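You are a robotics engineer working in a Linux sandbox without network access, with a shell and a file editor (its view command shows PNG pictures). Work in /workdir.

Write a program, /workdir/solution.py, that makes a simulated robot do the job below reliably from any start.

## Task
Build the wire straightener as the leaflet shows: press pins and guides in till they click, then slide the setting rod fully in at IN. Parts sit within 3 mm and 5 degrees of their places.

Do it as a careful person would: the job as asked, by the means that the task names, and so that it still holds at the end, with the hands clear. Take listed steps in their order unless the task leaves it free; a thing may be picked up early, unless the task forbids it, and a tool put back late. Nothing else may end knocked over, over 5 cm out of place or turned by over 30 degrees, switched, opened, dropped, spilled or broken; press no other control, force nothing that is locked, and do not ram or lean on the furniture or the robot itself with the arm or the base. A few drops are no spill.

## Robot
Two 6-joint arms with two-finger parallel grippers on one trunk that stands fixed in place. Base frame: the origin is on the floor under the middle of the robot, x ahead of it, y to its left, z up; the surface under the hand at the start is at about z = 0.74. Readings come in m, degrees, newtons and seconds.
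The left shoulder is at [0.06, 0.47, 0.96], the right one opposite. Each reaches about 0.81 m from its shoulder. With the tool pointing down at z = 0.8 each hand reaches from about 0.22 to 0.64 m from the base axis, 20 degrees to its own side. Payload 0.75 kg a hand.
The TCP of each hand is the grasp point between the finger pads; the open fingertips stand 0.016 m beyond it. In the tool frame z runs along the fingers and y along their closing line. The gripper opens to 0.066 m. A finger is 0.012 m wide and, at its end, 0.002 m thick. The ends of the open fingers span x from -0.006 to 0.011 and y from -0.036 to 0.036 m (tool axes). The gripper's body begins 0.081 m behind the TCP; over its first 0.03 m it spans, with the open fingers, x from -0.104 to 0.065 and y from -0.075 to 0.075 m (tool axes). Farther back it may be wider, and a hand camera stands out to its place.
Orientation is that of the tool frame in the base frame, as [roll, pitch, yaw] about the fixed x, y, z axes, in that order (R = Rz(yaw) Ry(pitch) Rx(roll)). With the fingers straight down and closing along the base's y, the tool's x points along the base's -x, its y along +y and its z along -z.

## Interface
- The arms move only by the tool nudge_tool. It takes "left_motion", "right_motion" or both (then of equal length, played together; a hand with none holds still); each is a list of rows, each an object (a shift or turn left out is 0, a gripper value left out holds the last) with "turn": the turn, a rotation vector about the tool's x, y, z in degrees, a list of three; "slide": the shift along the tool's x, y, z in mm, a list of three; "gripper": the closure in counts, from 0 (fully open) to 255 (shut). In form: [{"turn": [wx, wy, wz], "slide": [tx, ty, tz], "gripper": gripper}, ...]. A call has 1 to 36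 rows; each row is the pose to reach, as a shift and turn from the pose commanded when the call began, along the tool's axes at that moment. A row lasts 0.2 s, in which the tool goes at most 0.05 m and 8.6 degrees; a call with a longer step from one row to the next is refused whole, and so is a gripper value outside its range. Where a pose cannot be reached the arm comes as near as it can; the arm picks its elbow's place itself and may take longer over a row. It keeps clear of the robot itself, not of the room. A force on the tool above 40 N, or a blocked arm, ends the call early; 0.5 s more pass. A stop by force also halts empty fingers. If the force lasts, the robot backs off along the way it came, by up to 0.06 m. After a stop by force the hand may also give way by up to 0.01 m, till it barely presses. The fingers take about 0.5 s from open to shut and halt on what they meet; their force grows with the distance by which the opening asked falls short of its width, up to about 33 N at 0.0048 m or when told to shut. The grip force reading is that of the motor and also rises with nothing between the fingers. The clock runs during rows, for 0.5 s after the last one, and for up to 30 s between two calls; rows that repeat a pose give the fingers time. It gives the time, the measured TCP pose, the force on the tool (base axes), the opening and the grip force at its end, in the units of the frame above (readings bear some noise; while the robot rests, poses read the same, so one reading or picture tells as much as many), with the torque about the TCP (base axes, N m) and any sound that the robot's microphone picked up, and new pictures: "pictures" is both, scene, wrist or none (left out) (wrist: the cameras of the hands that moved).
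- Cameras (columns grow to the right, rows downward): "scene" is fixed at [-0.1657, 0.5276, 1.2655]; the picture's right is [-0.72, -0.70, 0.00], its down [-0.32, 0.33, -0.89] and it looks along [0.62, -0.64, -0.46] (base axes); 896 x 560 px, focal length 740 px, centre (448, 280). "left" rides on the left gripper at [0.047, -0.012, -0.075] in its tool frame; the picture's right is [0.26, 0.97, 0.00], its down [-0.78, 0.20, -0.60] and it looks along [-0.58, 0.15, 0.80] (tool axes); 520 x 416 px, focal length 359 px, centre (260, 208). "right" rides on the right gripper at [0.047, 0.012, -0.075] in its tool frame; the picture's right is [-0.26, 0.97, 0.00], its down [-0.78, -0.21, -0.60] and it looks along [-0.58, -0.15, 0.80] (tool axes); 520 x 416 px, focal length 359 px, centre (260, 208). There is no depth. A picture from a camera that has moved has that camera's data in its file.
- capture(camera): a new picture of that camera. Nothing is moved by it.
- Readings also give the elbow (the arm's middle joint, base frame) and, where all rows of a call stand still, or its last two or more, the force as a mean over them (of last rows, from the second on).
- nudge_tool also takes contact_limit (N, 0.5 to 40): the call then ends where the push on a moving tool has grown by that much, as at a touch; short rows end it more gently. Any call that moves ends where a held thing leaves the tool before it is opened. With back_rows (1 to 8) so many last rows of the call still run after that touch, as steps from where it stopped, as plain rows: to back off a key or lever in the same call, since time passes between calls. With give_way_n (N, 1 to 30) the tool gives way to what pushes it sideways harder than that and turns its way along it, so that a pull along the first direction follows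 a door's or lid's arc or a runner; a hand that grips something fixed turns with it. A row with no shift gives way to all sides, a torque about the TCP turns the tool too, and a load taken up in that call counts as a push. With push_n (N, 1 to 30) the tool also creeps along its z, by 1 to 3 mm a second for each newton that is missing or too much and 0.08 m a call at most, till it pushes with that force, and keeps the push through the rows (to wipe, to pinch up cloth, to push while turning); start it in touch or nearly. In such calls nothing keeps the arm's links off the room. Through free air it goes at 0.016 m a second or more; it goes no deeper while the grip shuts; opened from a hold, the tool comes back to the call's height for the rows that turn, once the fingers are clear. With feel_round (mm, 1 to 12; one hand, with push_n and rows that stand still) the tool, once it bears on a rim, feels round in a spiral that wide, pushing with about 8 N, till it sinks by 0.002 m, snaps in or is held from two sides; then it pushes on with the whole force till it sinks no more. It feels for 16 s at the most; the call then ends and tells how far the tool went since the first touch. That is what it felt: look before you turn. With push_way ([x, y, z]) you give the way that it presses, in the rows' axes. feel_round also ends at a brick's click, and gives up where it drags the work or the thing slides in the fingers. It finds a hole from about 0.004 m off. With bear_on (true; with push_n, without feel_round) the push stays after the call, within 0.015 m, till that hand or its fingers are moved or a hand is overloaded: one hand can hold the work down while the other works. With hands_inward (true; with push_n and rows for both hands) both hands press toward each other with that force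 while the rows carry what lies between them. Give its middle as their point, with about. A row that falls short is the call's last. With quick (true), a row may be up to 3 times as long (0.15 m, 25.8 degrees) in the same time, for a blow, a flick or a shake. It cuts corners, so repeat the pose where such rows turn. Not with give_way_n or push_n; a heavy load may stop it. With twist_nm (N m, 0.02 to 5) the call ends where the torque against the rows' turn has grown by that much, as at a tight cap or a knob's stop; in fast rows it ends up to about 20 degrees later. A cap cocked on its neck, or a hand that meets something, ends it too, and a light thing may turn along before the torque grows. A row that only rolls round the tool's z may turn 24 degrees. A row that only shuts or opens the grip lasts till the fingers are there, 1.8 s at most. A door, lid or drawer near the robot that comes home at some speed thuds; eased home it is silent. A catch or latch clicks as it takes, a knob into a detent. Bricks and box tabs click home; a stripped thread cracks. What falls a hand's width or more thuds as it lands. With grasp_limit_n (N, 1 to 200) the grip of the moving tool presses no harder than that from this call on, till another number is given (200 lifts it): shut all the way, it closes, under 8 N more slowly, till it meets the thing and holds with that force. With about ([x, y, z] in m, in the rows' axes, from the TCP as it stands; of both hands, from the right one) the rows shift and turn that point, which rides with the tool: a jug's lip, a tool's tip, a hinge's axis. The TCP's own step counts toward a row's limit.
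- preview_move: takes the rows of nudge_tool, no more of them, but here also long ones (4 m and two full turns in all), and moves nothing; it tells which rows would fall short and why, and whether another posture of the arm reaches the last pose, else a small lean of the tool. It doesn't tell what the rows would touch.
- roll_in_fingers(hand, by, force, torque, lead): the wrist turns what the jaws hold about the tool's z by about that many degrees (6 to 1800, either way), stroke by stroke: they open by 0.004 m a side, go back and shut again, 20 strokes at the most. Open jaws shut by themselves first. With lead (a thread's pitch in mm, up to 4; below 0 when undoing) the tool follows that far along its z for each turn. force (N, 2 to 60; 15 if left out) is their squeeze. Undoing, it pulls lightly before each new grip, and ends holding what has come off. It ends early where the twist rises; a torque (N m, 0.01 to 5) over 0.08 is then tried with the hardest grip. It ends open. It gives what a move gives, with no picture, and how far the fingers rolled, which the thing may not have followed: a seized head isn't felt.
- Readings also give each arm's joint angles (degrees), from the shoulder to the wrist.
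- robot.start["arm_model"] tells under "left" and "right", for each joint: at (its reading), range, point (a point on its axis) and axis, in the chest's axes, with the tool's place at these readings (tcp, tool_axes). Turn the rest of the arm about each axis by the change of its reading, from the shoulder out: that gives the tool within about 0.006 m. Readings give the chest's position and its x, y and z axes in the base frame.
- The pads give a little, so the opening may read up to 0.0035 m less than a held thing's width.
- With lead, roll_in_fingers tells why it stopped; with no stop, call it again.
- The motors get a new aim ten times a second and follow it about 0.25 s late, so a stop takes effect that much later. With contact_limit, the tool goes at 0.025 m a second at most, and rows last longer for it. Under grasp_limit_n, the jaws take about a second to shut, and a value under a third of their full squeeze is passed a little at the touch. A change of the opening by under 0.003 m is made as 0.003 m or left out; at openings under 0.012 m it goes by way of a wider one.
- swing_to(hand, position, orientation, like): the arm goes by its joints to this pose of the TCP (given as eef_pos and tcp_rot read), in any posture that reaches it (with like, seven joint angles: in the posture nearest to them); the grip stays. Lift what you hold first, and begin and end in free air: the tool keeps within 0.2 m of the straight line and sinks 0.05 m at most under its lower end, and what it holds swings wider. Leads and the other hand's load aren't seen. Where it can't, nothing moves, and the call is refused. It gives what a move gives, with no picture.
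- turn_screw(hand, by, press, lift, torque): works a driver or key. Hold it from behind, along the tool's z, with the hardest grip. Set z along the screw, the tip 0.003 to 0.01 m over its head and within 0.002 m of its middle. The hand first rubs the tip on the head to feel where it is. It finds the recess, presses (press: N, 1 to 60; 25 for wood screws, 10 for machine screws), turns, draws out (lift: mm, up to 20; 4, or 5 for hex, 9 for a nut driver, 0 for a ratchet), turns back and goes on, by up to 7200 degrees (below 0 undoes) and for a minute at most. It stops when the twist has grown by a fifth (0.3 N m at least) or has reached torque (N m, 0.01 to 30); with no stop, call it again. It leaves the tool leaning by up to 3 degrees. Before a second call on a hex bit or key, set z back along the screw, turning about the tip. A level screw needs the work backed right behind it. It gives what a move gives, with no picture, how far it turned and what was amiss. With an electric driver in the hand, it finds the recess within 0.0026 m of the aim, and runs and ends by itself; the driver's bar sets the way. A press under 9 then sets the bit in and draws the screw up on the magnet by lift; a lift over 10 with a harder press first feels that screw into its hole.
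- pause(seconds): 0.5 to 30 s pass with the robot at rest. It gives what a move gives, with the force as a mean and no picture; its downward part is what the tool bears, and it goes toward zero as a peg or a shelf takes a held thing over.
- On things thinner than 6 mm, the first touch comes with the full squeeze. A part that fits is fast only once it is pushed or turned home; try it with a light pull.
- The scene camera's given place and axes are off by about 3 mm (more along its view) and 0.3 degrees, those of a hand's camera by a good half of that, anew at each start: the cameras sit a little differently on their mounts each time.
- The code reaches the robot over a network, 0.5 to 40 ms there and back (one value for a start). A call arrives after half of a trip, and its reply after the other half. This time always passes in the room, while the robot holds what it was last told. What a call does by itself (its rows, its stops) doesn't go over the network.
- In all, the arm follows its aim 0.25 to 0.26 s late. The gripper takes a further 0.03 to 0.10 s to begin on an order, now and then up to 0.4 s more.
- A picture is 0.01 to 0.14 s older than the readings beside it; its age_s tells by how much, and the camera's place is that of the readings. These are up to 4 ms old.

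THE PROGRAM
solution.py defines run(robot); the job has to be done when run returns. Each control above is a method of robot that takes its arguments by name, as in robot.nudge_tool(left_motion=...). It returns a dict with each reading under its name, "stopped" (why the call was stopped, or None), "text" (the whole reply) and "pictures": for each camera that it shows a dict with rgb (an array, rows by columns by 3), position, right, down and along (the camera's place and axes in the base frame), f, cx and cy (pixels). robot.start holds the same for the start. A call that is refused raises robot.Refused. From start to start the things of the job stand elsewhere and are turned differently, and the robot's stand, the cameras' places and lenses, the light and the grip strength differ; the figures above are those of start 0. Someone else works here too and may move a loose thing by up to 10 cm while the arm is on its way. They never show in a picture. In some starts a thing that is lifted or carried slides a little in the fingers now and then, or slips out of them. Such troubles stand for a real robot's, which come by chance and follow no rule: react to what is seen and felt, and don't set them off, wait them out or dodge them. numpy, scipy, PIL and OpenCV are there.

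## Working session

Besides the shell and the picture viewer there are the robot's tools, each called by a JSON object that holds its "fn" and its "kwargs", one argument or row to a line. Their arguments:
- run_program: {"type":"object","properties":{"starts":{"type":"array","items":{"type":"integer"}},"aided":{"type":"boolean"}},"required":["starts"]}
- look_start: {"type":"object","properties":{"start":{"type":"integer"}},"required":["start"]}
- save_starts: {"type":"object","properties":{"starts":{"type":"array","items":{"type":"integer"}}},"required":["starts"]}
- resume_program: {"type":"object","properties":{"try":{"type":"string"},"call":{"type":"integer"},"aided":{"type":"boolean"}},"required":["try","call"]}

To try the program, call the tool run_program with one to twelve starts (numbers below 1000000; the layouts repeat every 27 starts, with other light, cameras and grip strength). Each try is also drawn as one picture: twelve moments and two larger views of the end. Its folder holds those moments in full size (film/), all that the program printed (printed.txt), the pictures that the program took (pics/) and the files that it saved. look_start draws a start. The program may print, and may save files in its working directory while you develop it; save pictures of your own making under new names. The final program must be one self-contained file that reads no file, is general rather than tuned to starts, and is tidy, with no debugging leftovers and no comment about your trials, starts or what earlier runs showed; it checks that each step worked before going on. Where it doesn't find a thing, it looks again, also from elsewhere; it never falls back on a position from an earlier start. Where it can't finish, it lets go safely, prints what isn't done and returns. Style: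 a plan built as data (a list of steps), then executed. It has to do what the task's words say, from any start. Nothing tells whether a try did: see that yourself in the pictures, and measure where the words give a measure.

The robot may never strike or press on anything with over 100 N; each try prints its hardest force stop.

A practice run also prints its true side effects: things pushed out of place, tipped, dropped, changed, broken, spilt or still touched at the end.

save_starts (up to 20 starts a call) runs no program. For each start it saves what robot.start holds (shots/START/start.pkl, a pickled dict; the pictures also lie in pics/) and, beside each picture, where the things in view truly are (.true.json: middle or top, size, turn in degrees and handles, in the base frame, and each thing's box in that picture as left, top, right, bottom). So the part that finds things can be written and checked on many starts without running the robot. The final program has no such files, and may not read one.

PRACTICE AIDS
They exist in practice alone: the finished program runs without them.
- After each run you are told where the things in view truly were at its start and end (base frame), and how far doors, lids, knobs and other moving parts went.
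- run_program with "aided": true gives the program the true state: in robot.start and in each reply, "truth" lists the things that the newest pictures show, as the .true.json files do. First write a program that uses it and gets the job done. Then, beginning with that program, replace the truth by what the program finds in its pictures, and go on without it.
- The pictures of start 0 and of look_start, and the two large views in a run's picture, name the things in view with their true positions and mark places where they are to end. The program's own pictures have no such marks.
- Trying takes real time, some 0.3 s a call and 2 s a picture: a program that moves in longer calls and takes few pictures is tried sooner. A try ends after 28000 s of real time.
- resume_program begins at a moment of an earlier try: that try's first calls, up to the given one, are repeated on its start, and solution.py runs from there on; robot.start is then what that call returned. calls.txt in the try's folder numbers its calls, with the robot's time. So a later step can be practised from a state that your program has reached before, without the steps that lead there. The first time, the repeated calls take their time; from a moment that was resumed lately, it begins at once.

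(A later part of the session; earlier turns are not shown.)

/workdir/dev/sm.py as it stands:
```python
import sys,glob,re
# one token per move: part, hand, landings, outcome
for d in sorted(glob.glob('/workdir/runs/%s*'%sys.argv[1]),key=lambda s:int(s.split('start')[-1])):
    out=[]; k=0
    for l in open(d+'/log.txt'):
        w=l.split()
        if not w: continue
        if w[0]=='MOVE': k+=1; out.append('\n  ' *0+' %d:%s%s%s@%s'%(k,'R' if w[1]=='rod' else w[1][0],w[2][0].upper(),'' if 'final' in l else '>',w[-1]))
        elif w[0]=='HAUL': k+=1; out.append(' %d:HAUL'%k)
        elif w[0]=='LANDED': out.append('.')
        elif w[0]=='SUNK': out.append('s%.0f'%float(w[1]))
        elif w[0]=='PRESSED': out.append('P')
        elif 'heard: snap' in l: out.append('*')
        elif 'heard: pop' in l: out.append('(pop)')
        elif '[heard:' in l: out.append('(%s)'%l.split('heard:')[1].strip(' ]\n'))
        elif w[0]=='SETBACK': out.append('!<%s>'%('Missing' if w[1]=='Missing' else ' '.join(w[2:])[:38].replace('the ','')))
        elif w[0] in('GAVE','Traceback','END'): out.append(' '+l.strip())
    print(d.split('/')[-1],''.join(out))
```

```bash
cd /workdir; ls; ls runs | tail -30; python dev/sm.py 025; wc -l src/*
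```

```text
dbg
dev
mont.py
old
pics
rect.py
runs
shots
solution.py
src
start0
022_start17
022_start18
022_start19
022_start21
022_start22
022_start23
022_start24
022_start26
022_start31
023_start108
023_start109
023_start110
023_start111
023_start113
023_start115
023_start116
023_start118
023_start125
023_start128
024_start108
025_start1000
025_start1003
025_start1005
025_start1008
025_start1009
025_start1010
025_start1011
025_start1013
025_start1016
025_start1018
025_start1000  1:bR@61.s4 2:bL@134.s4 3:bL@178.s4 4:bL@227.s5 5:bL@269.s4 6:rR@307.s14 7:rL@363.s16 8:rL>@417 9:rR@456.s14 10:rL@513.s14 11:rL@562!<Missing> 12:rL@599.s15 13:pR@660.s24*P 14:pR@753.s20*P 15:pR@842.s24*P 16:pR@920.s25*P 17:pR@999.s24*P 18:HAUL 19:gR>@1125 20:gL@1153.s7*P 21:gR@1230.s8*PP!<stopped in row 2 (right hand): for> 22:HAUL 23:HAUL!<stopped in row 9 (left hand): arm > 24:RL@1475PP END cpu 165 sim 1633 calls 1099 rss 314
025_start1003  1:bR@68.s4 2:bR@135.s4 3:bR@180.s4 4:bL>@218 5:bR@249.s4 6:bL@297.s4 7:rR@350.s16 8:rR@410.s16 9:rL@456.s15 10:rL>@504 11:rR@530.s14 12:rL@578.s14 13:pR@626.s21*P 14:pR@713.s20*P 15:pR@785.s21*P 16:pR@860..s20*P 17:pR@981.s23*P 18:HAUL 19:HAUL 20:gR>@1154 21:gR@1185.s6*P 22:gR>@1252 23:gR@1287.s8*PPP 24:HAUL 25:RL@1447PP END cpu 152 sim 1599 calls 1125 rss 306
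025_start1005  1:bL@61.s4 2:bL@137.s4 3:bL@184.s4 4:bL@226.s5 5:bL@280.s4 6:rL@324.s15 7:rL@363.s14 8:rL@427.s15 9:rL@476.s15 10:rL@536.s16 11:pL@602.s20*P 12:pL@696.s20*P 13:pR@780.s20*P 14:pR@869.s20*P 15:pL@960..s23*P 16:gR>@1060 17:gL@1097.s7*P 18:gR@1181.s9*P 19:RL@1257 END cpu 129 sim 1354 calls 939 rss 346
025_start1008  1:bR@68.s4 2:bL@149.s4 3:bL@200.s4 4:bR@246.s4 5:bR>@287 6:bR@321.s4 7:rR@365.s16 8:rL@417.s15 9:rL@467.s16 10:rL@512.s15 11:rL>@567 12:rL@596.s14 13:pR@637.s20*P 14:pR@720.s20*P 15:pR@799.s26*P 16:pR@885.s22*P 17:pR>@957!<stopped in row 5 (right hand): hel> 18:pR>@1001 19:pR@1037.s20*P 20:gR@1130.s8*P 21:gR>@1213 22:gL@1247.s8*P 23:RL@1323 END cpu 139 sim 1426 calls 942 rss 316
025_start1009  1:bL@68.s4 2:bL@144.s4 3:bL@186.s4 4:bR@228.s4 5:bL@277.s4 6:rL@329.s16 7:rL@386.s15 8:rL@442.s15 9:rL@490.s16 10:rL@539.s16 11:pR>@600 12:pL@638!<stopped in row 5 (left hand): held> 13:pL@686.s20*P 14:pR@769.s20*P 15:pR>@868 16:pL@908.s21*P 17:pR@996.s20*P 18:pR>@1076 19:pL@1109.s20*P 20:gR>@1189 21:gL@1227.s8*P 22:gR>@1295 23:gR@1347.s9*P 24:HAUL 25:RL@1461PP END cpu 148 sim 1614 calls 1041 rss 307
025_start1010  1:bL@66..s4 2:bR@173.s5 3:bR@222.s4 4:bL@272.s5 5:bL@330.s4 6:rL@383.s14 7:rL@433.s14 8:rL>@490 9:rR@518!<Missing> 10:rR@559.s15 11:rL@604.s16 12:rL@664.s15 13:pR@708.s20*P 14:pR@787.s20*P 15:pR@866.s21*P 16:pR@936..s21*P 17:pR@1031!<no free way for right arm> 18:pR@1045.s24*P 19:gR>@1121 20:gL@1154.s8*P 21:gR>@1234 22:gR@1266.s9*P 23:RL@1332 END cpu 149 sim 1428 calls 997 rss 311
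025_start1011  1:rL>@62 2:bL@123.s4 3:bL@176.s4 4:bR@234.s4 5:bL@278.s4 6:bL@327.s4 7:rL@375.s16 8:rL@428.s15 9:rL@473.s16 10:rL@521.s16 11:rL@582.s16 12:pL@626..s21*P 13:pR@724.s20*P 14:pR@810.s20*P 15:pR@891!<out of reach> 16:pR@948.s22*P 17:pR@1029.s20*P 18:gR>@1129 19:gL@1160.s6*P 20:gR@1242.s7*P 21:RL@1307 END cpu 145 sim 1425 calls 954 rss 307
025_start1013  1:bR@61.s4 2:bL@141.s4 3:bL@199.s4 4:bL@241.s4 5:bR@282.s4 6:rR@330.s15 7:rL@377.s14 8:rL@428.s16 9:rR@482.s15 10:rL@542.s14 11:pR@613.s21*P 12:pR@707.s20*P 13:pL@787.s24*P 14:pR@866.s20*P 15:pR@950.s21*P 16:gR@1037.s8*P 17:gR>@1115 18:gL@1149.s8*P 19:RL@1224 END cpu 129 sim 1316 calls 912 rss 308
025_start1016  1:bL@66.s4 2:bL@135.s4 3:bL@181.s6 4:bL@221.s4 5:bL@263.s4 6:rL@310.s15 7:rL@353.s16 8:rL@404.s15 9:rL@452.s14!<Missing> 10:rL@507.s16 11:pL@564.s20*P 12:pL@644.s20*P 13:pL@720.s23*P 14:pR@797.s20*P 15:pR@893.s20*P 16:gR>@993 17:gL@1027.s6*P 18:gL>@1111 19:gR@1137.s8*P 20:HAUL 21:HAUL 22:RL@1296(pop)!<Missing> 23:RR@1432!<out of reach>!<out of reach> 24:RL>@1559!<stopped in row 5 (left hand): held> 25:RR>@1604(thud) 26:RR@1656!<Missing> 27:RL>@1754(pop) 28:RL>@1792 29:RR@1824!<bed is not where it was>!<bed is not to be seen>!<bed is not to be seen> GAVE UP END cpu 251 sim 2028 calls 1258 rss 380
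025_start1018  1:bL@66.s4 2:bL@147.s4 3:bL@203.s5 4:bL@253.s5 5:bL@296.s5 6:rL@345.s16 7:rL@394.s16 8:rL@434.s15 9:rL@486.s14 10:rL@529.s16 11:pL@571.s20*P 12:pL@639!<left arm fell short> 13:pL@679.s21*P 14:pR@761.s20*P 15:pR@851.s20*P 16:pR@938.s20*P 17:HAUL 18:HAUL 19:gR>@1116 20:gL@1146.s8*P 21:gR>@1220 22:gR@1255..s9*PPP 23:HAUL 24:RL@1432PP END cpu 161 sim 1585 calls 1069 rss 301
   223 src/a_geometry.py
   184 src/b_arm.py
   213 src/c_view.py
   108 src/d_calib.py
   292 src/e_models.py
   242 src/f_motion.py
    73 src/g_survey.py
   305 src/h_find.py
   456 src/i_grips.py
   164 src/k_eyes.py
   520 src/m_work.py
   214 src/z_run.py
  2994 total
```

```bash
cd /workdir; grep -E "HAUL|hauled|SETBACK|^MOVE|heard|STOP" runs/025_start1016/log.txt | cut -c1-200 | head -150
```

```text
MOVE bush left [561.1 336.8 766.1] final worth 20.0 tilt 1 t 66
MOVE bush left [566.3 237.8 750. ] final worth 20.0 tilt 0 t 135
MOVE bush left [306.2 237.6 750. ] final worth 20.0 tilt 0 t 181
MOVE bush left [452.8 435.9 750. ] final worth 20.0 tilt 0 t 221
MOVE bush left [554.2 427.8 748. ] final worth 14.4 tilt 60 t 263
MOVE roller left [468.3 286.8 763.8] final worth 16.8 tilt 4 t 310
MOVE roller left [608.  354.  763.7] final worth 16.5 tilt 1 t 353
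MOVE roller left [341.9 428.4 747.7] final worth 16.4 tilt 1 t 404
MOVE roller left [668.9 398.  747.7] final worth 14.8 tilt 21 t 452
SETBACK Missing [487.6 148.5 762. ]
MOVE roller left [642.8 165.  747.7] final worth 13.8 tilt 35 t 507
MOVE pin left [446.   -7.9 763.4] final worth 19.3 tilt 15 t 564
      [heard: snap]
MOVE pin left [508.1  -8.2 763.8] final worth 18.2 tilt 29 t 644
      [heard: snap]
MOVE pin left [ 365.2 -161.3  749. ] final worth 16.5 tilt 55 t 720
      [heard: snap]
MOVE pin right [ 438.3 -153.7  749. ] final worth 15.5 tilt 30 t 797
      [heard: snap]
MOVE pin right [324.1   0.1 748.8] final worth 12.2 tilt 47 t 893
      [heard: snap]
MOVE guide right [544.  -51.2 762.2] [443.9 -41.3 762. ] worth 15.3 tilt 15 t 993
MOVE guide left [445.1 -43.5 762.3] final worth 11.8 tilt 31 t 1027
      [heard: snap]
MOVE guide left [571.4  44.8 746. ] [413.9 -81.3 762. ] worth 12.8 tilt 35 t 1111
MOVE guide right [412.1 -80.4 762.5] final worth 12.5 tilt 48 t 1137
      [heard: snap]
HAUL roller left [487.9 148.4 762. ] 85.95 -> [478.7 161.6 762. ] 75.57 worth 7.0 tilt 0
  hauled [476.6 156.  762. ] 77.23
HAUL roller left [476.6 156.  762. ] 77.23 -> [491.  162.3 762. ] 66.63 worth 7.0 tilt 0
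  hauled [491.4 162.8 762. ] 67.72
MOVE rod left [369.5 235.5 769.8] final worth 16.5 tilt 14 t 1296
      [heard: pop]
SETBACK Missing [448.2  66.7 769.3]
MOVE rod right [504.1 -69.7 762.7] final worth 18.0 tilt 7 t 1432
SETBACK Setback out of reach
SETBACK Setback out of reach
MOVE rod left [424.4  13.5 769.4] [403.9 298.7 762.5] worth 11.4 tilt 10 t 1559
      [STOPPED stopped in row 5 (left hand): the held thing left the tool; the commanded pose is now the measured one]
SETBACK Setback stopped in row 5 (left hand): the held thing left the tool; the commanded pose is now the measured one
MOVE rod right [434.4  10.5 763.9] [413.9  -1.3 762.5] worth 11.0 tilt 21 t 1604
      [heard: thud]
MOVE rod right [414.1  -0.9 763.9] final worth 17.2 tilt 18 t 1656
SETBACK Missing [430.9  29.9 769.6]
MOVE rod left [431.6  28.3 763.1] [403.9 348.7 762.5] worth 9.8 tilt 32 t 1754
      [heard: pop]
MOVE rod left [403.  349.5 764.9] [413.9  -1.3 762.5] worth 19.8 tilt 8 t 1792
MOVE rod right [413.8  -3.  764. ] final worth 17.2 tilt 18 t 1824
SETBACK Setback the bed is not where it was
SETBACK Setback the bed is not to be seen
SETBACK Setback the bed is not to be seen
```

```bash
cd /workdir; cat src/m_work.py
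```

```text
# ------------------------------------------------------------------ handling parts

STILL, SLID = (1.5, 0.6, 2, 0.6, 0.6, 0.6), (4, 0.8, 4, 1.5, 14, 1.5)   # spreads of a part in the fingers


@dataclass
class Hold:
    """A part in a hand."""
    arm: Arm
    part: Thing         # in the tool's frame
    width: float
    seat: Seat = None   # the seat that it has entered

    @property
    def thing(self):
        return Thing(self.part.model, self.arm.tool() @ self.part.pose)

    @property
    def shape(self):
        return Shape(carry(self.part.pose, self.part.model.shape.points), self.part.solids)

    def tool_for(self, pose):
        return pose @ invert(self.part.pose)

    def foot(self, pose):
        """The point of the tool frame that is the middle of the part's underside at a pose."""
        heights = carry(pose, self.part.model.shape.points)[:, Z]
        return self.shape.points[heights < heights.min() + 0.5].mean(0)


def squared(approach, held):
    """Where a part ends up in the fingers: as nominal along and about the closing line, else where it lay."""
    offset = untwist(invert(approach) @ invert(held) @ shift(*PAD))
    return shift(offset[0], 0.0, offset[2]) @ turn(Y, offset[4]) @ shift(*-PAD) @ held


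class Handler(Explorer):
    """Picks parts up and puts them down."""

    def __init__(self, robot):
        super().__init__(robot)
        self.hold = None
        self.aimed = []   # the arm with the tool pose that it last went for

    @cached_property
    def planner(self):
        return Planner(self.arms, self.scene)

    def obstacles(self, arm):
        return super().obstacles(arm) + (self.hold.thing.solids if self.hold and self.hold.arm is not arm else [])

    def opening_for(self, arm, tool, width, *without):
        """The opening that leaves as much room outside the fingers as between them and the part."""
        obstacles = self.scene.near(place_of(tool), 150.0, *without)
        extras = np.arange(4.0, 17.0, 2.0)
        gaps = [arm.gaps(moved(tool, 3.0 * UP)[None], width + extra, obstacles)[0] for extra in extras]
        return width + extras[np.argmax(np.minimum(extras / 2, gaps) + 0.01 * extras)]

    def standoff(self, arm, tool):
        """A posture a little way back from a tool pose, from where its camera sees the place."""
        poses = moved(tool @ shift(z=np.array([-40, -32, -25, -10, 0, 0])), np.outer([0, 8, 14, 28, 30, 20], UP))
        q = arm.joints_for(poses)
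        room = np.minimum(arm.gaps(poses, arm.opening, self.obstacles(arm)), 6.0)
        return q[np.argmax(np.where(arm.can_take(q), room, NO) - 0.5 * np.arange(len(q)))]

    def refit(self, thing, view):
        """Corrects a loose part's pose from a close picture; strikes it off the map if it is not there."""
        others = self.scene.near(thing.place, 120.0, thing)
        found = fit_part(thing.model, thing.pose, [view], (2, 2, 0.6, 1.5, 1.5, 4), others, draws=400)
        log('  refit', thing.model.name, place_of(found.pose) - thing.place, '%.2f %d' % (found.support, found.count))  #DBG
        show('refit', [view], thing.model, found.pose, others)  #DBG
        if found.support < thing.model.support - 0.05:
            self.scene.forget(thing)
            raise Missing(thing.place, view)
        before, thing.pose = thing.pose, found.pose
        if angle_between(before[:3, Z], found.pose[:3, Z]) > 25:
            raise Setback("the %s lies otherwise than thought" % thing.model.name)

    def grasp(self, move, locate):
        """Shuts the fingers on a part after a close look at it; gives the hold."""
        arm, thing = move.arm, move.thing
        self.aimed = [(arm, thing.pose @ move.approach)]
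        self.park(self.other(arm))
        self.rig.grip(arm, min(OPEN, move.width + 24.0))
        locate(thing, self.view_from(arm, self.standoff(arm, thing.pose @ move.approach)))
        tool = thing.pose @ move.approach
        askew = abs((move.approach @ move.held)[Y, Y]) < 0.99
        opening = self.opening_for(arm, tool, move.width + 4.0 * askew, thing)
        self.rig.grip(arm, opening)
        self.rig.track(arm, tool @ shift(z=np.array([-24.0, -12.0, 0.0])))
        tolerance = np.array([1.5, 0.25 * (opening - move.width), 1.5])
        miss = self.rig.settle(arm, tool, PAD, tolerance)
        if (abs(miss) >= tolerance).any():
            self.rig.relax(arm)   # a finger may rest on something, and slip off it as it shuts
        if length(miss) > 4.5:
            raise Setback("the fingers do not get to the %s" % thing.model.name)
        self.rig.grip(arm, 0.0)
        log('  gripped %.1f of %.1f from %.1f' % (arm.opening, move.width, opening), miss)  #DBG
        if not -3.0 < arm.opening - move.width < 1.0:
            raise Setback("the fingers missed the %s" % thing.model.name)
        return Hold(arm, Thing(thing.model, squared(move.approach @ invert(tool) @ arm.tool(), move.held)), move.width)

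    def pick(self, move):
        self.hold = self.grasp(move, self.refit)
        self.scene.forget(move.thing)
        self.lift()

    def lift(self):
        arm = self.hold.arm
        self.gauge([self.look(arm, self.rig.glide(arm, moved(arm.tool(), LIFT * UP), picture=True, rests=1))])

    def gauge(self, views, others=(), spread=STILL):
        """Measures how the part sits in the fingers."""
        hold, tool = self.hold, self.hold.arm.tool()
        if hold.arm.opening < 5.0:
            self.hold = None
            raise Missing(hold.thing.place, views[0])
        model, pose = hold.part.model, hold.thing.pose
        found = still = fit(model, pose, views, spread, others, tool, 800)
        pad = tool @ shift(*PAD)
        for angles, draws in (([0.0], 1500), ([-75.0, -50.0, -25.0, 25.0, 50.0, 75.0], 500)):
            for turned in pad @ turn(Y, angles) @ invert(pad) @ pose:
                slid = fit(model, turned, views, SLID, others, tool, draws)
                if slid.count > 24 and slid.support > still.support + 0.12 and slid.merit > found.merit:
                    found = slid
            if found.support > 0.45 or still.count < 24:
                break
        log('  gauge', untwist(shift(*-PAD) @ invert(tool) @ found.pose @ invert(hold.part.pose) @ shift(*PAD)), '%.2f %.2f %d' % (still.support, found.support, found.count))  #DBG
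        show('gauge', views, hold.part.model, found.pose, others)  #DBG
        if found.support > (0.45 if found is still else 0.55):
            hold.part.pose = invert(tool) @ found.pose

    def face(self, way, lift=LIFT):
        """Of the frames that leave the part in hand the same, chooses the best for going a way."""
        hold = self.hold
        turned = self.planner.delivery(hold.arm, hold.part, hold.width, way, lift)
        if turned is None:
            raise Setback("the %s has slid in the fingers" % hold.part.model.name)
        hold.part.pose = hold.part.pose @ invert(turned)
        self.aimed = [(hold.arm, hold.tool_for(way[0][0]))]

    def carry_over(self, pose, height):
        """Takes the part in hand to some height over a pose, and gives a picture from there."""
        hold = self.hold
        return self.view_from(hold.arm, hold.arm.joints_for(moved(hold.tool_for(pose), height * UP)), hold.shape)

    def put_down(self, stop):
        hold, arm = self.hold, self.hold.arm
        self.face([(stop,)])
        self.gauge([self.carry_over(stop, LIFT)])
        tool, foot = hold.tool_for(stop), hold.foot(stop)
        goal = carry(tool, foot[None])[0]
        self.rig.track(arm, moved(tool, np.outer([14, 3], UP)))
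        self.rig.sink(arm, foot, goal[Z] - 2.0)
        thing = Thing(hold.part.model, moved(stop, (arm.point(foot) - goal) * [1, 1, 0]))
        thing.pose = moved(thing.pose, -self.scene.clearance(thing) * UP)
        self.refit(thing, self.release(thing))

    def release(self, thing):
        """Leaves the part in hand, puts it on the map as the given thing, and gives a picture of it."""
        hold, self.hold = self.hold, None
        opening = self.opening_for(hold.arm, hold.arm.tool(), hold.width)
        if hold.seat:
            self.scene.fitted[hold.seat] = thing
        else:
            self.scene.loose.append(thing)
        return self.let_go(hold.arm, opening)

    def let_go(self, arm, opening, away=None):
        """Opens the fingers, after a step away if one is given, draws them back and up, and gives a picture from there."""
        self.rig.relax(arm)
        if away is not None:
            self.rig.glide(arm, moved(arm.tool(), away), 0.15)
        self.rig.grip(arm, opening)
        tool = arm.tool()
        self.rig.glide(arm, moved(tool @ shift(z=-8.0), 8.0 * UP), 0.15)
        back = self.standoff(arm, moved(tool, 10.0 * UP))
        return self.look(arm, self.rig.follow(arm, back[None], pace=0.3, picture=True, rests=1))

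    def come_clear(self):
        """Empties the hand and takes it out from among the parts."""
        hold, arm = self.hold, self.rig.working
        if hold and hold.seat:
            self.release(hold.thing)
        elif hold:
            with suppress(Setback):
                self.park(self.other(hold.arm))
            if hold.thing.place[Z] < BENCH + 60.0:
                with suppress(Setback):
                    self.lift()
            if self.hold:
                self.put_down(self.planner.any_stop(hold.arm, hold.part, hold.width))
        elif arm.point(PAD)[Z] < BENCH + 55.0:
            with suppress(Setback):
                self.let_go(arm, min(OPEN, arm.opening + 7.0))


# ------------------------------------------------------------------ fitting parts into the bed

BED_STILL, BED_PUSHED = (1.5, 1.5, 1.0, 0.3, 0.3, 0.5), (6, 6, 1.0, 0.3, 0.3, 3)
IN_SEAT, BY_SEAT = (0.4, 0.4, 1.5, 1.5, 1.5, 1), (3, 3, 4, 6, 6, 6)
GENTLY, FIRMLY = (2, 5, 8), (4, 8, 12, 16, 20, 23, 26)   # newtons
TIP = np.array([[0.0, 0.0, -ROD_TIP]])


class Fitter(Handler):
    """Sets parts into the bed and checks them."""

    def __init__(self, robot):
        super().__init__(robot)
        self.presses = Counter()   # how often each part has been pressed
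        self.clicked = set()       # the parts that were heard to go home

    def screens(self, *without):
        """What may hide things in the bed from a camera."""
        return self.scene.near(self.scene.bed.place, 200.0, *without) + (self.hold.thing.solids if self.hold else [])

    def sight_bed(self, view, pushed=False):
        """The bed's pose as a camera sees it."""
        scene, whole, others = self.scene, self.scene.assembly(), self.screens(*self.scene.firm())
        found = fit(whole, scene.bed.pose, [view], BED_STILL, others, draws=400)
        if pushed and found.support < 0.6:
            farther = fit(whole, scene.bed.pose, [view], BED_PUSHED, others, draws=1500)
            found = farther if farther.support > found.support + 0.05 else found
        log('  bed', untwist(invert(scene.bed.pose) @ found.pose), '%.2f %d' % (found.support, found.count))  #DBG
        show('bed', [view], whole, found.pose, others)  #DBG
        if found.support < 0.42:
            raise Setback("the bed is not where it was")
        return found.pose

    def follow_bed(self, view):
        """Like `sight_bed`, and brings the map up to date."""
        bed = self.sight_bed(view, pushed=True)
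        self.scene.move_bed(bed)
        return bed

    def anchor(self, view):
        """Follows the bed in a picture, and gives that with its camera moved to agree with the map."""
        bed = self.follow_bed(view)
        return view.shifted(self.scene.bed.pose @ invert(bed))

    def anchored(self, views):
        """Those pictures that show the bed, with their cameras moved to agree with the map."""
        shifted = []
        for view in views:
            with suppress(Setback):
                shifted.append(view.shifted(self.scene.bed.pose @ invert(self.sight_bed(view))))
        return shifted

    def measure(self, seat, views):
        """Looks in anchored pictures for a seat's part, along its way in."""
        thing, home = self.scene.fitted[seat], self.scene.bed.pose @ seat.pose
        heights = (invert(home) @ thing.pose)[Z, 3] + np.arange(-9.0, 9.1, 3.0)
        found = max((fit_part(seat.model, home @ shift(z=height), views, IN_SEAT, self.screens(thing), home, 60)
                     for height in np.unique(heights.clip(0.0, seat.depth))), key=lambda found: found.merit)
        log('  CHECK', seat.model.name, np.array(seat.stance(invert(self.scene.bed.pose) @ found.pose)), '%.2f %d' % (found.support, found.count), len(views))  #DBG
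        show('check', views, seat.model, found.pose, self.screens(thing))  #DBG
        return found

    def astray(self, seat, views, pose):
        """Looks in anchored pictures for a seat's part about a pose, and leaning in or on the seat's mouth."""
        model, others = seat.model, self.screens(self.scene.fitted[seat])
        fits = [fit(model, pose, views, BY_SEAT, others, draws=1200)]
        if model is not ROD:
            tilt, lean, flip = combinations(np.arange(8, 81, 14), np.arange(0, 360, 30), model.ends)
            sole = shift(z=model.shape.points[:, Z].min())
            poses = (self.scene.bed.pose @ seat.pose @ shift(z=seat.depth) @ sole
                     @ turn(Z, lean) @ turn(Y, tilt) @ turn(Z, -lean) @ invert(sole) @ turn(X, flip))
            offsets = lattice(*[np.arange(-8.0, 8.1, 2.0)] * 2, np.arange(-min(seat.depth, 16.0), 5.0, 2.0))
            scores = scan(model, poses, offsets, views, 1.5)
            fits += [fit(model, moved(poses[k], offsets[scores[k].argmax()]), views, LEANING, others, draws=300)
                     for k in np.argsort(-scores.max(1))[:8]]
        found = max(fits, key=lambda found: found.merit)
        log('  ASTRAY', np.array(seat.stance(invert(self.scene.bed.pose) @ found.pose)), '%.2f %d' % (found.support, found.count))  #DBG
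        show('astray', views, model, found.pose, others)  #DBG
        return found

    def judge(self, seat, pose):
        """Notes from its measured pose whether a part is at home, stands proud in its seat, or lies loose."""
        scene, thing = self.scene, self.scene.fitted[seat]
        height, miss, tilt = seat.stance(invert(scene.bed.pose) @ pose)
        if height > seat.depth + 1.0 or miss > 3.0 or tilt > 14.0:
            scene.forget(thing)
            scene.loose.append(Thing(thing.model, pose))
        else:
            at_home = height < seat.leeway and tilt < min(9.0, 300.0 / seat.depth) and (self.presses[thing] or not seat.clicks)
            scene.put(seat, None if at_home else max(height, 0.0))

    def check(self, seat, view):
        """Judges a part that was just left in its seat, from the hand's picture and one from the side."""
        found = self.measure(seat, [self.anchor(view)] + self.anchored([self.side_view(view.arm)]))
        if found.support < 0.5 or seat.stance(invert(self.scene.bed.pose) @ found.pose)[1] > 2.5:
            raise Missing(place_of(found.pose), view)
        self.judge(seat, found.pose)

    def heard_home(self, seat, clicks):
        """Notes that a part is at home if there has been a click since there were so many; tells whether."""
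        if self.rig.clicks > clicks:
            self.scene.put(seat, None)
            self.clicked.add(self.scene.fitted[seat])
        return self.rig.clicks > clicks

    def mouth(self, seat, view, bed):
        """The pose at which a part first meets its seat, going by the part beneath if a picture shows that."""
        pose = bed @ seat.pose @ shift(z=seat.depth)
        if seat.under:
            nominal, others = bed @ seat.under.pose, self.screens(self.scene.fitted[seat.under])
            lean = 4.0 if seat.under.model is BUSH else 1.0
            found = fit(seat.under.model, nominal, [view], (0.7, 0.7, 0.3, lean, lean, 0), others, draws=200)
            log('    under', untwist(invert(nominal) @ found.pose), '%.2f %d' % (found.support, found.count))  #DBG
            show('under', [view], seat.under.model, found.pose, others)  #DBG
            if found.support > 0.6 and found.count > 20:
                return found.pose @ invert(nominal) @ pose
        return pose

    def cross_check(self, view, side):
        """Settles with a picture from the side how the part in hand is turned; gives the fit in that picture."""
        hold, tool = self.hold, self.hold.arm.tool()
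        model, pose = hold.part.model, hold.thing.pose
        others = self.scene.near(hold.thing.place, 200.0)
        ends = [fit(model, pose @ turn(X, flip), [side], (1.5, 1.5, 1.5, 0.8, 2, 0.8), others, tool, 600)
                for flip in model.ends]
        merits = [found.merit - 0.25 * length(place_of(found.pose - pose)) for found in ends]
        if merits[-1] > merits[0] + 0.8:
            show('flip', [side], model, ends[-1].pose, others)  #DBG
            hold.part.pose, self.aimed = hold.part.pose @ turn(X, 180), []
            raise Setback("the guide is held upside down")
        pivot, angles = tool @ shift(*hold.part.place), np.arange(-15.0, 15.1, 3.0)
        guesses = pivot @ turn(Y, angles) @ invert(pivot) @ pose
        own = [fit(model, guess, [view], (1.5, 0.6, 2, 0.6, 0.1, 0.6), (), tool, 60) for guess in guesses]
        seen = [fit(model, guess, [side], (1, 1, 1, 0.8, 0.1, 0.8), others, tool, 60)
                for guess in moved(guesses, place_of(ends[0].pose - pose))]
        scores = np.convolve(np.pad(compared(own) + compared(seen), 1, constant_values=-1.0), [0.25, 0.5, 0.25], "valid")
        best = np.argmax(scores - 0.004 * abs(angles) - 0.02 * (angles != 0))
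        log('  cross', angles[best], (100 * scores).astype(int), place_of(seen[best].pose - own[best].pose), '%.2f %d %.2f %d' % (own[best].support, own[best].count, seen[best].support, seen[best].count))  #DBG
        show('side', [side], model, seen[best].pose, others)  #DBG
        if own[best].support > 0.45:
            hold.part.pose = invert(tool) @ own[best].pose
        return seen[best]

    def sight_entry(self, seat):
        """The tool pose that brings the part in hand to its seat's mouth, from two lines of sight."""
        hold, arm = self.hold, self.hold.arm
        view, side = self.look(arm), self.side_view(arm)
        self.gauge([view])
        part, bed = self.cross_check(view, side), self.follow_bed(view)
        sightings = [(view, hold.thing.pose, bed)]
        if part.support > 0.5 and part.count > 15:
            with suppress(Setback):
                sightings.append((side, part.pose, self.sight_bed(side)))
        sole = shift(z=seat.model.shape.points[:, Z].min())
        ways = [place_of((self.mouth(seat, view, bed) - part) @ sole) for view, part, bed in sightings]
        way = triangulated(np.array(ways), np.array([view.eye - hold.thing.place for view, *_ in sightings]))
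        log('  ENTRY', *ways, way)  #DBG
        pose = bed @ seat.pose @ shift(z=seat.depth)
        return hold.tool_for(moved(pose, place_of((hold.thing.pose - pose) @ sole) + way))

    def land(self, seat):
        """Lowers the part in hand onto its seat's mouth; gives the tool pose there, or None if it is off."""
        arm, tool = self.hold.arm, self.sight_entry(seat)
        foot = self.hold.foot(seat.pose)
        self.rig.aim(arm, tool, foot, 0.6)
        self.rig.sink(arm, foot, carry(tool, foot[None])[0, Z] - 2.6)
        way = carry(tool, foot[None])[0] - arm.point(foot)
        log('  LANDED', seat.model.name, -way, 'tilt %.0f' % angle_between(tool[:3, Z], -UP))  #DBG
        if way[Z] < -8.0:
            raise Setback("something is in the way of the %s" % seat.model.name)
        if way[Z] < 2.2:
            tool, foot = self.sight_entry(seat), self.hold.foot(seat.pose)
            way = carry(tool, foot[None])[0] - arm.point(foot)
        return tool if way[Z] > 2.2 or length(way[:2]) < 1.5 else None

    def set_in(self, seat):
        """Lowers the part in hand into its seat, watched by the other hand, and lets go."""
        hold, arm, mouth = self.hold, self.hold.arm, seat.pose @ shift(z=seat.depth)
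        self.face(self.planner.way_into(seat), seat.lift)
        view = self.carry_over(self.scene.bed.pose @ mouth, 18.0)
        self.gauge([view])
        bed, clicks = self.follow_bed(view), self.rig.clicks
        tool, last = hold.tool_for(bed @ mouth), hold.tool_for(bed @ seat.pose @ shift(z=seat.way[0]))
        sight = unit(place_of(tool @ arm.lens() - bed @ mouth))
        self.post(self.other(arm), carry(bed @ mouth @ shift(z=5.0), seat.model.core[::3]),
                  [*arm.joints_for(np.array([moved(tool, 5.0 * UP), last])), self.standoff(arm, moved(last, 10.0 * UP))],
                  lambda rays: length(np.cross(rays, sight)) * (1.0 - 0.3 * (rays[:, Z] > 0.9)))
        for _ in range(5):
            self.rig.hover(arm, tool, hold.foot(mouth))
            self.rig.aim(arm, tool, hold.foot(mouth), 2.0)
            entry = self.land(seat)
            if entry is not None:
                sunk = self.rig.bear_down(arm, entry, hold.foot(mouth), seat.depth - seat.way[0], GENTLY)
                log('  SUNK %.1f of %.1f' % (sunk, seat.depth - seat.way[0]))  #DBG
                if sunk > seat.bite:
                    hold.seat = seat
                    view = self.release(Thing(seat.model, self.scene.bed.pose @ mouth @ shift(z=-min(sunk, seat.depth))))
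                    if not self.heard_home(seat, clicks):
                        self.check(seat, view)
                    return
                tool = entry
        self.rig.hover(arm, tool, hold.foot(mouth))
        raise Setback("the %s does not go in" % seat.model.name)

    def reach_for(self, seat):
        """Brings shut fingertips near a part in its seat; gives the arm, its pose at the touch and the point that touches."""
        arm, tool, tip = self.planner.presser(seat)
        self.aimed, grip = [(arm, tool)], invert(self.scene.bed.pose) @ tool
        self.presses[self.scene.fitted[seat]] += 1
        self.park(self.other(arm))
        self.rig.grip(arm, 36.0)
        bed = self.follow_bed(self.view_from(arm, self.standoff(arm, tool)))
        self.rig.grip(arm, 0.0)
        self.rig.glide(arm, moved(bed @ grip, 16.0 * (bed @ seat.pose)[:3, Z]), 0.2)
        return arm, bed @ grip, tip

    def press(self, seat):
        """Presses an upright part with the shut fingertips; tells whether it clicked."""
        height, clicks = self.scene.left(seat), self.rig.clicks
        arm, tool, tip = self.reach_for(seat)
        self.rig.hover(arm, tool, tip)
        self.rig.aim(arm, tool, tip, 1.0)
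        self.rig.sink(arm, tip, carry(tool, tip[None])[0, Z] - height - 2.0)
        sunk = self.rig.bear_down(arm, tool, tip, height + 8.0, FIRMLY if seat.clicks else GENTLY)
        log('  PRESSED %.1f of %.1f' % (sunk, height), self.rig.clicks - clicks)  #DBG
        self.rig.relax(arm)
        self.rig.glide(arm, moved(arm.tool(), 25.0 * UP), 0.2)
        return self.heard_home(seat, clicks)

    def push_home(self, seat):
        """Pushes the rod the last of its way with the shut fingertips, so that its tip is free to find the far guide."""
        left, out = self.scene.left(seat), (self.scene.bed.pose @ seat.pose)[:3, Z]
        arm, tool, tip = self.reach_for(seat)
        trim = self.rig.track(arm, moved(tool, np.outer([10, 6, 3], out)))
        for goal in np.linspace(0.0, left + 1.5 + self.presses[self.scene.fitted[seat]], int(left / 5) + 3)[1:]:
            trim = self.rig.track(arm, [moved(tool, -goal * out)], trim)
            gone = (carry(tool, tip[None])[0] - arm.point(tip)) @ out
            log('  PUSH %.1f %.1f of %.1f' % (goal, gone, left), self.rig.reply[arm.hand + '_ft_force'] @ out)  #DBG
            if gone < goal - 6.0:
                break
        self.scene.put(seat, max(left - gone, 0.0))
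        self.check(seat, self.let_go(arm, 36.0, 10.0 * out))

    def sight_rod(self, *earlier):
        """Measures the rod in hand from the side, and in earlier pictures given in the tool's frame."""
        hold, tool = self.hold, self.hold.arm.tool()
        views = [self.anchor(self.side_view(hold.arm))] + [view.shifted(tool) for view in earlier]
        self.gauge(views, self.scene.near(self.scene.bed.place, 200.0), (1.5, 1.5, 1.5, 1.2, 1.2, 1.2))
        log('  ROD', np.array(WIRE_PATH.stance(invert(self.scene.bed.pose) @ self.hold.thing.pose)), 'tip', carry(invert(self.scene.bed.pose) @ self.hold.thing.pose, TIP)[0] - [-85, 0, 7.5], 'handle', place_of(invert(self.scene.bed.pose) @ self.hold.thing.pose) - [-100, 0, 7.5], 'bed', self.scene.bed.place[:2], heading(self.scene.bed.pose[:3, X]), self.rig.reply[self.hold.arm.hand + '_ft_force'])  #DBG
        return WIRE_PATH.stance(invert(self.scene.bed.pose) @ hold.thing.pose)

    def rod_tools(self, left):
        """Tool poses that hold the rod on the wire's path at distances from home."""
        return self.hold.tool_for(self.scene.bed.pose @ WIRE_PATH.pose @ shift(z=np.array(left, float)))

    def watch_rod(self, direction):
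        """Posts the other hand to look at the rod's way in from about a direction, or from its opposite."""
        arm, path = self.hold.arm, self.scene.bed.pose @ WIRE_PATH.pose
        postures = [arm.joints, *arm.joints_for(self.rod_tools(np.linspace(0, WIRE_PATH.way[-1], 4)))]
        self.post(self.other(arm), carry(path, np.outer([0, 20, 45, 70], UP)), postures,
                  lambda rays: 3.0 * abs(rays @ unit(direction)))

    def thread(self, seat):
        """Puts the tip of the rod in hand into the first guide, then slides the rod in."""
        hold, arm = self.hold, self.hold.arm
        self.face(self.planner.way_into(seat), seat.lift)
        self.gauge([self.carry_over(self.scene.bed.pose @ seat.pose @ shift(z=seat.way[-1]), 15.0)])
        for _ in range(4):
            self.watch_rod(self.scene.bed.pose[:3, Y])
            view = self.anchor(self.side_view(arm))
            self.watch_rod(np.cross(self.scene.bed.pose[:3, X], view.eye - self.scene.bed.place))
            first, trim = view.shifted(invert(arm.tool())), 0.0
            for ahead in (26, 14, 6):
                self.sight_rod(first)
                trim = self.rig.track(arm, self.rod_tools([seat.depth + ahead]), trim)
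            self.sight_rod(first)
            self.rig.settle(arm, self.rod_tools(seat.depth + 6), carry(hold.part.pose, TIP)[0], 1.2)
            trim = self.rig.track(arm, self.rod_tools(seat.depth + np.array([1, -4, -10])), trim)
            left, miss, _ = self.sight_rod(first)
            if left < seat.depth - seat.bite and miss < 2.5:
                hold.seat = seat
                return self.slide((0.0, 10.0, 20.0), trim)
            self.rig.track(arm, self.rod_tools(seat.depth + np.array([10, 30])))
        raise Setback("the rod does not go in")

    def rod_left(self):
        """How far the rod in hand is from home, with the bed sighted anew."""
        view = self.anchor(self.side_view(self.hold.arm))  #DBG
        show('slide', [view], ROD, self.hold.thing.pose, self.scene.near(self.scene.bed.place, 200.0))  #DBG
        log('  ROD', np.array(WIRE_PATH.stance(invert(self.scene.bed.pose) @ self.hold.thing.pose)), 'tip', carry(invert(self.scene.bed.pose) @ self.hold.thing.pose, TIP)[0] - [-85, 0, 7.5], 'handle', place_of(invert(self.scene.bed.pose) @ self.hold.thing.pose) - [-100, 0, 7.5], 'bed', self.scene.bed.place[:2], heading(self.scene.bed.pose[:3, X]), self.rig.reply[self.hold.arm.hand + '_ft_force'])  #DBG
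        self.follow_bed(self.side_view(self.hold.arm))  #FINAL
        return WIRE_PATH.stance(invert(self.scene.bed.pose) @ self.hold.thing.pose)[0]

    def slide(self, run_ups, trim=0.0):
        """Slides the rod in hand between the rollers, with a new run where it sticks, and lets go short of the far guide."""
        hold, left, last = self.hold, self.rod_left(), WIRE_PATH.way[0]
        for run_up in run_ups:
            if run_up:
                left = min(max(left, last) + run_up, WIRE_PATH.depth - 10.0)
                trim = self.rig.track(hold.arm, self.rod_tools([left]))
            before = np.inf
            while last + 6.0 < left < before - 1.0:
                trim = self.rig.track(hold.arm, self.rod_tools(np.linspace(left, max(left - 32.0, last), 3)[1:]), trim)
                left, before = self.rod_left(), left
            if left < last + 6.0:
                break
        self.check(hold.seat, self.release(hold.thing))
        self.park(self.other(hold.arm))

    def slide_anew(self, seat):
        """Takes the rod again where it sticks in the bed, draws it back a little and slides it in."""
        thing = self.scene.fitted[seat]
        move = self.planner.regrip(thing, [(thing.pose, thing), (self.planner.way_into(seat)[0][0], thing)], self.arms)
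        if move.worth == NO:
            self.presses[thing] = 0
            raise Setback("the rod cannot be taken again")
        self.hold = self.grasp(move, self.refit)
        self.hold.seat, self.hold.part.pose = seat, invert(move.arm.tool()) @ thing.pose
        self.scene.forget(thing)
        self.watch_rod(self.scene.bed.pose[:3, Y])
        self.slide((15.0, 25.0))
```

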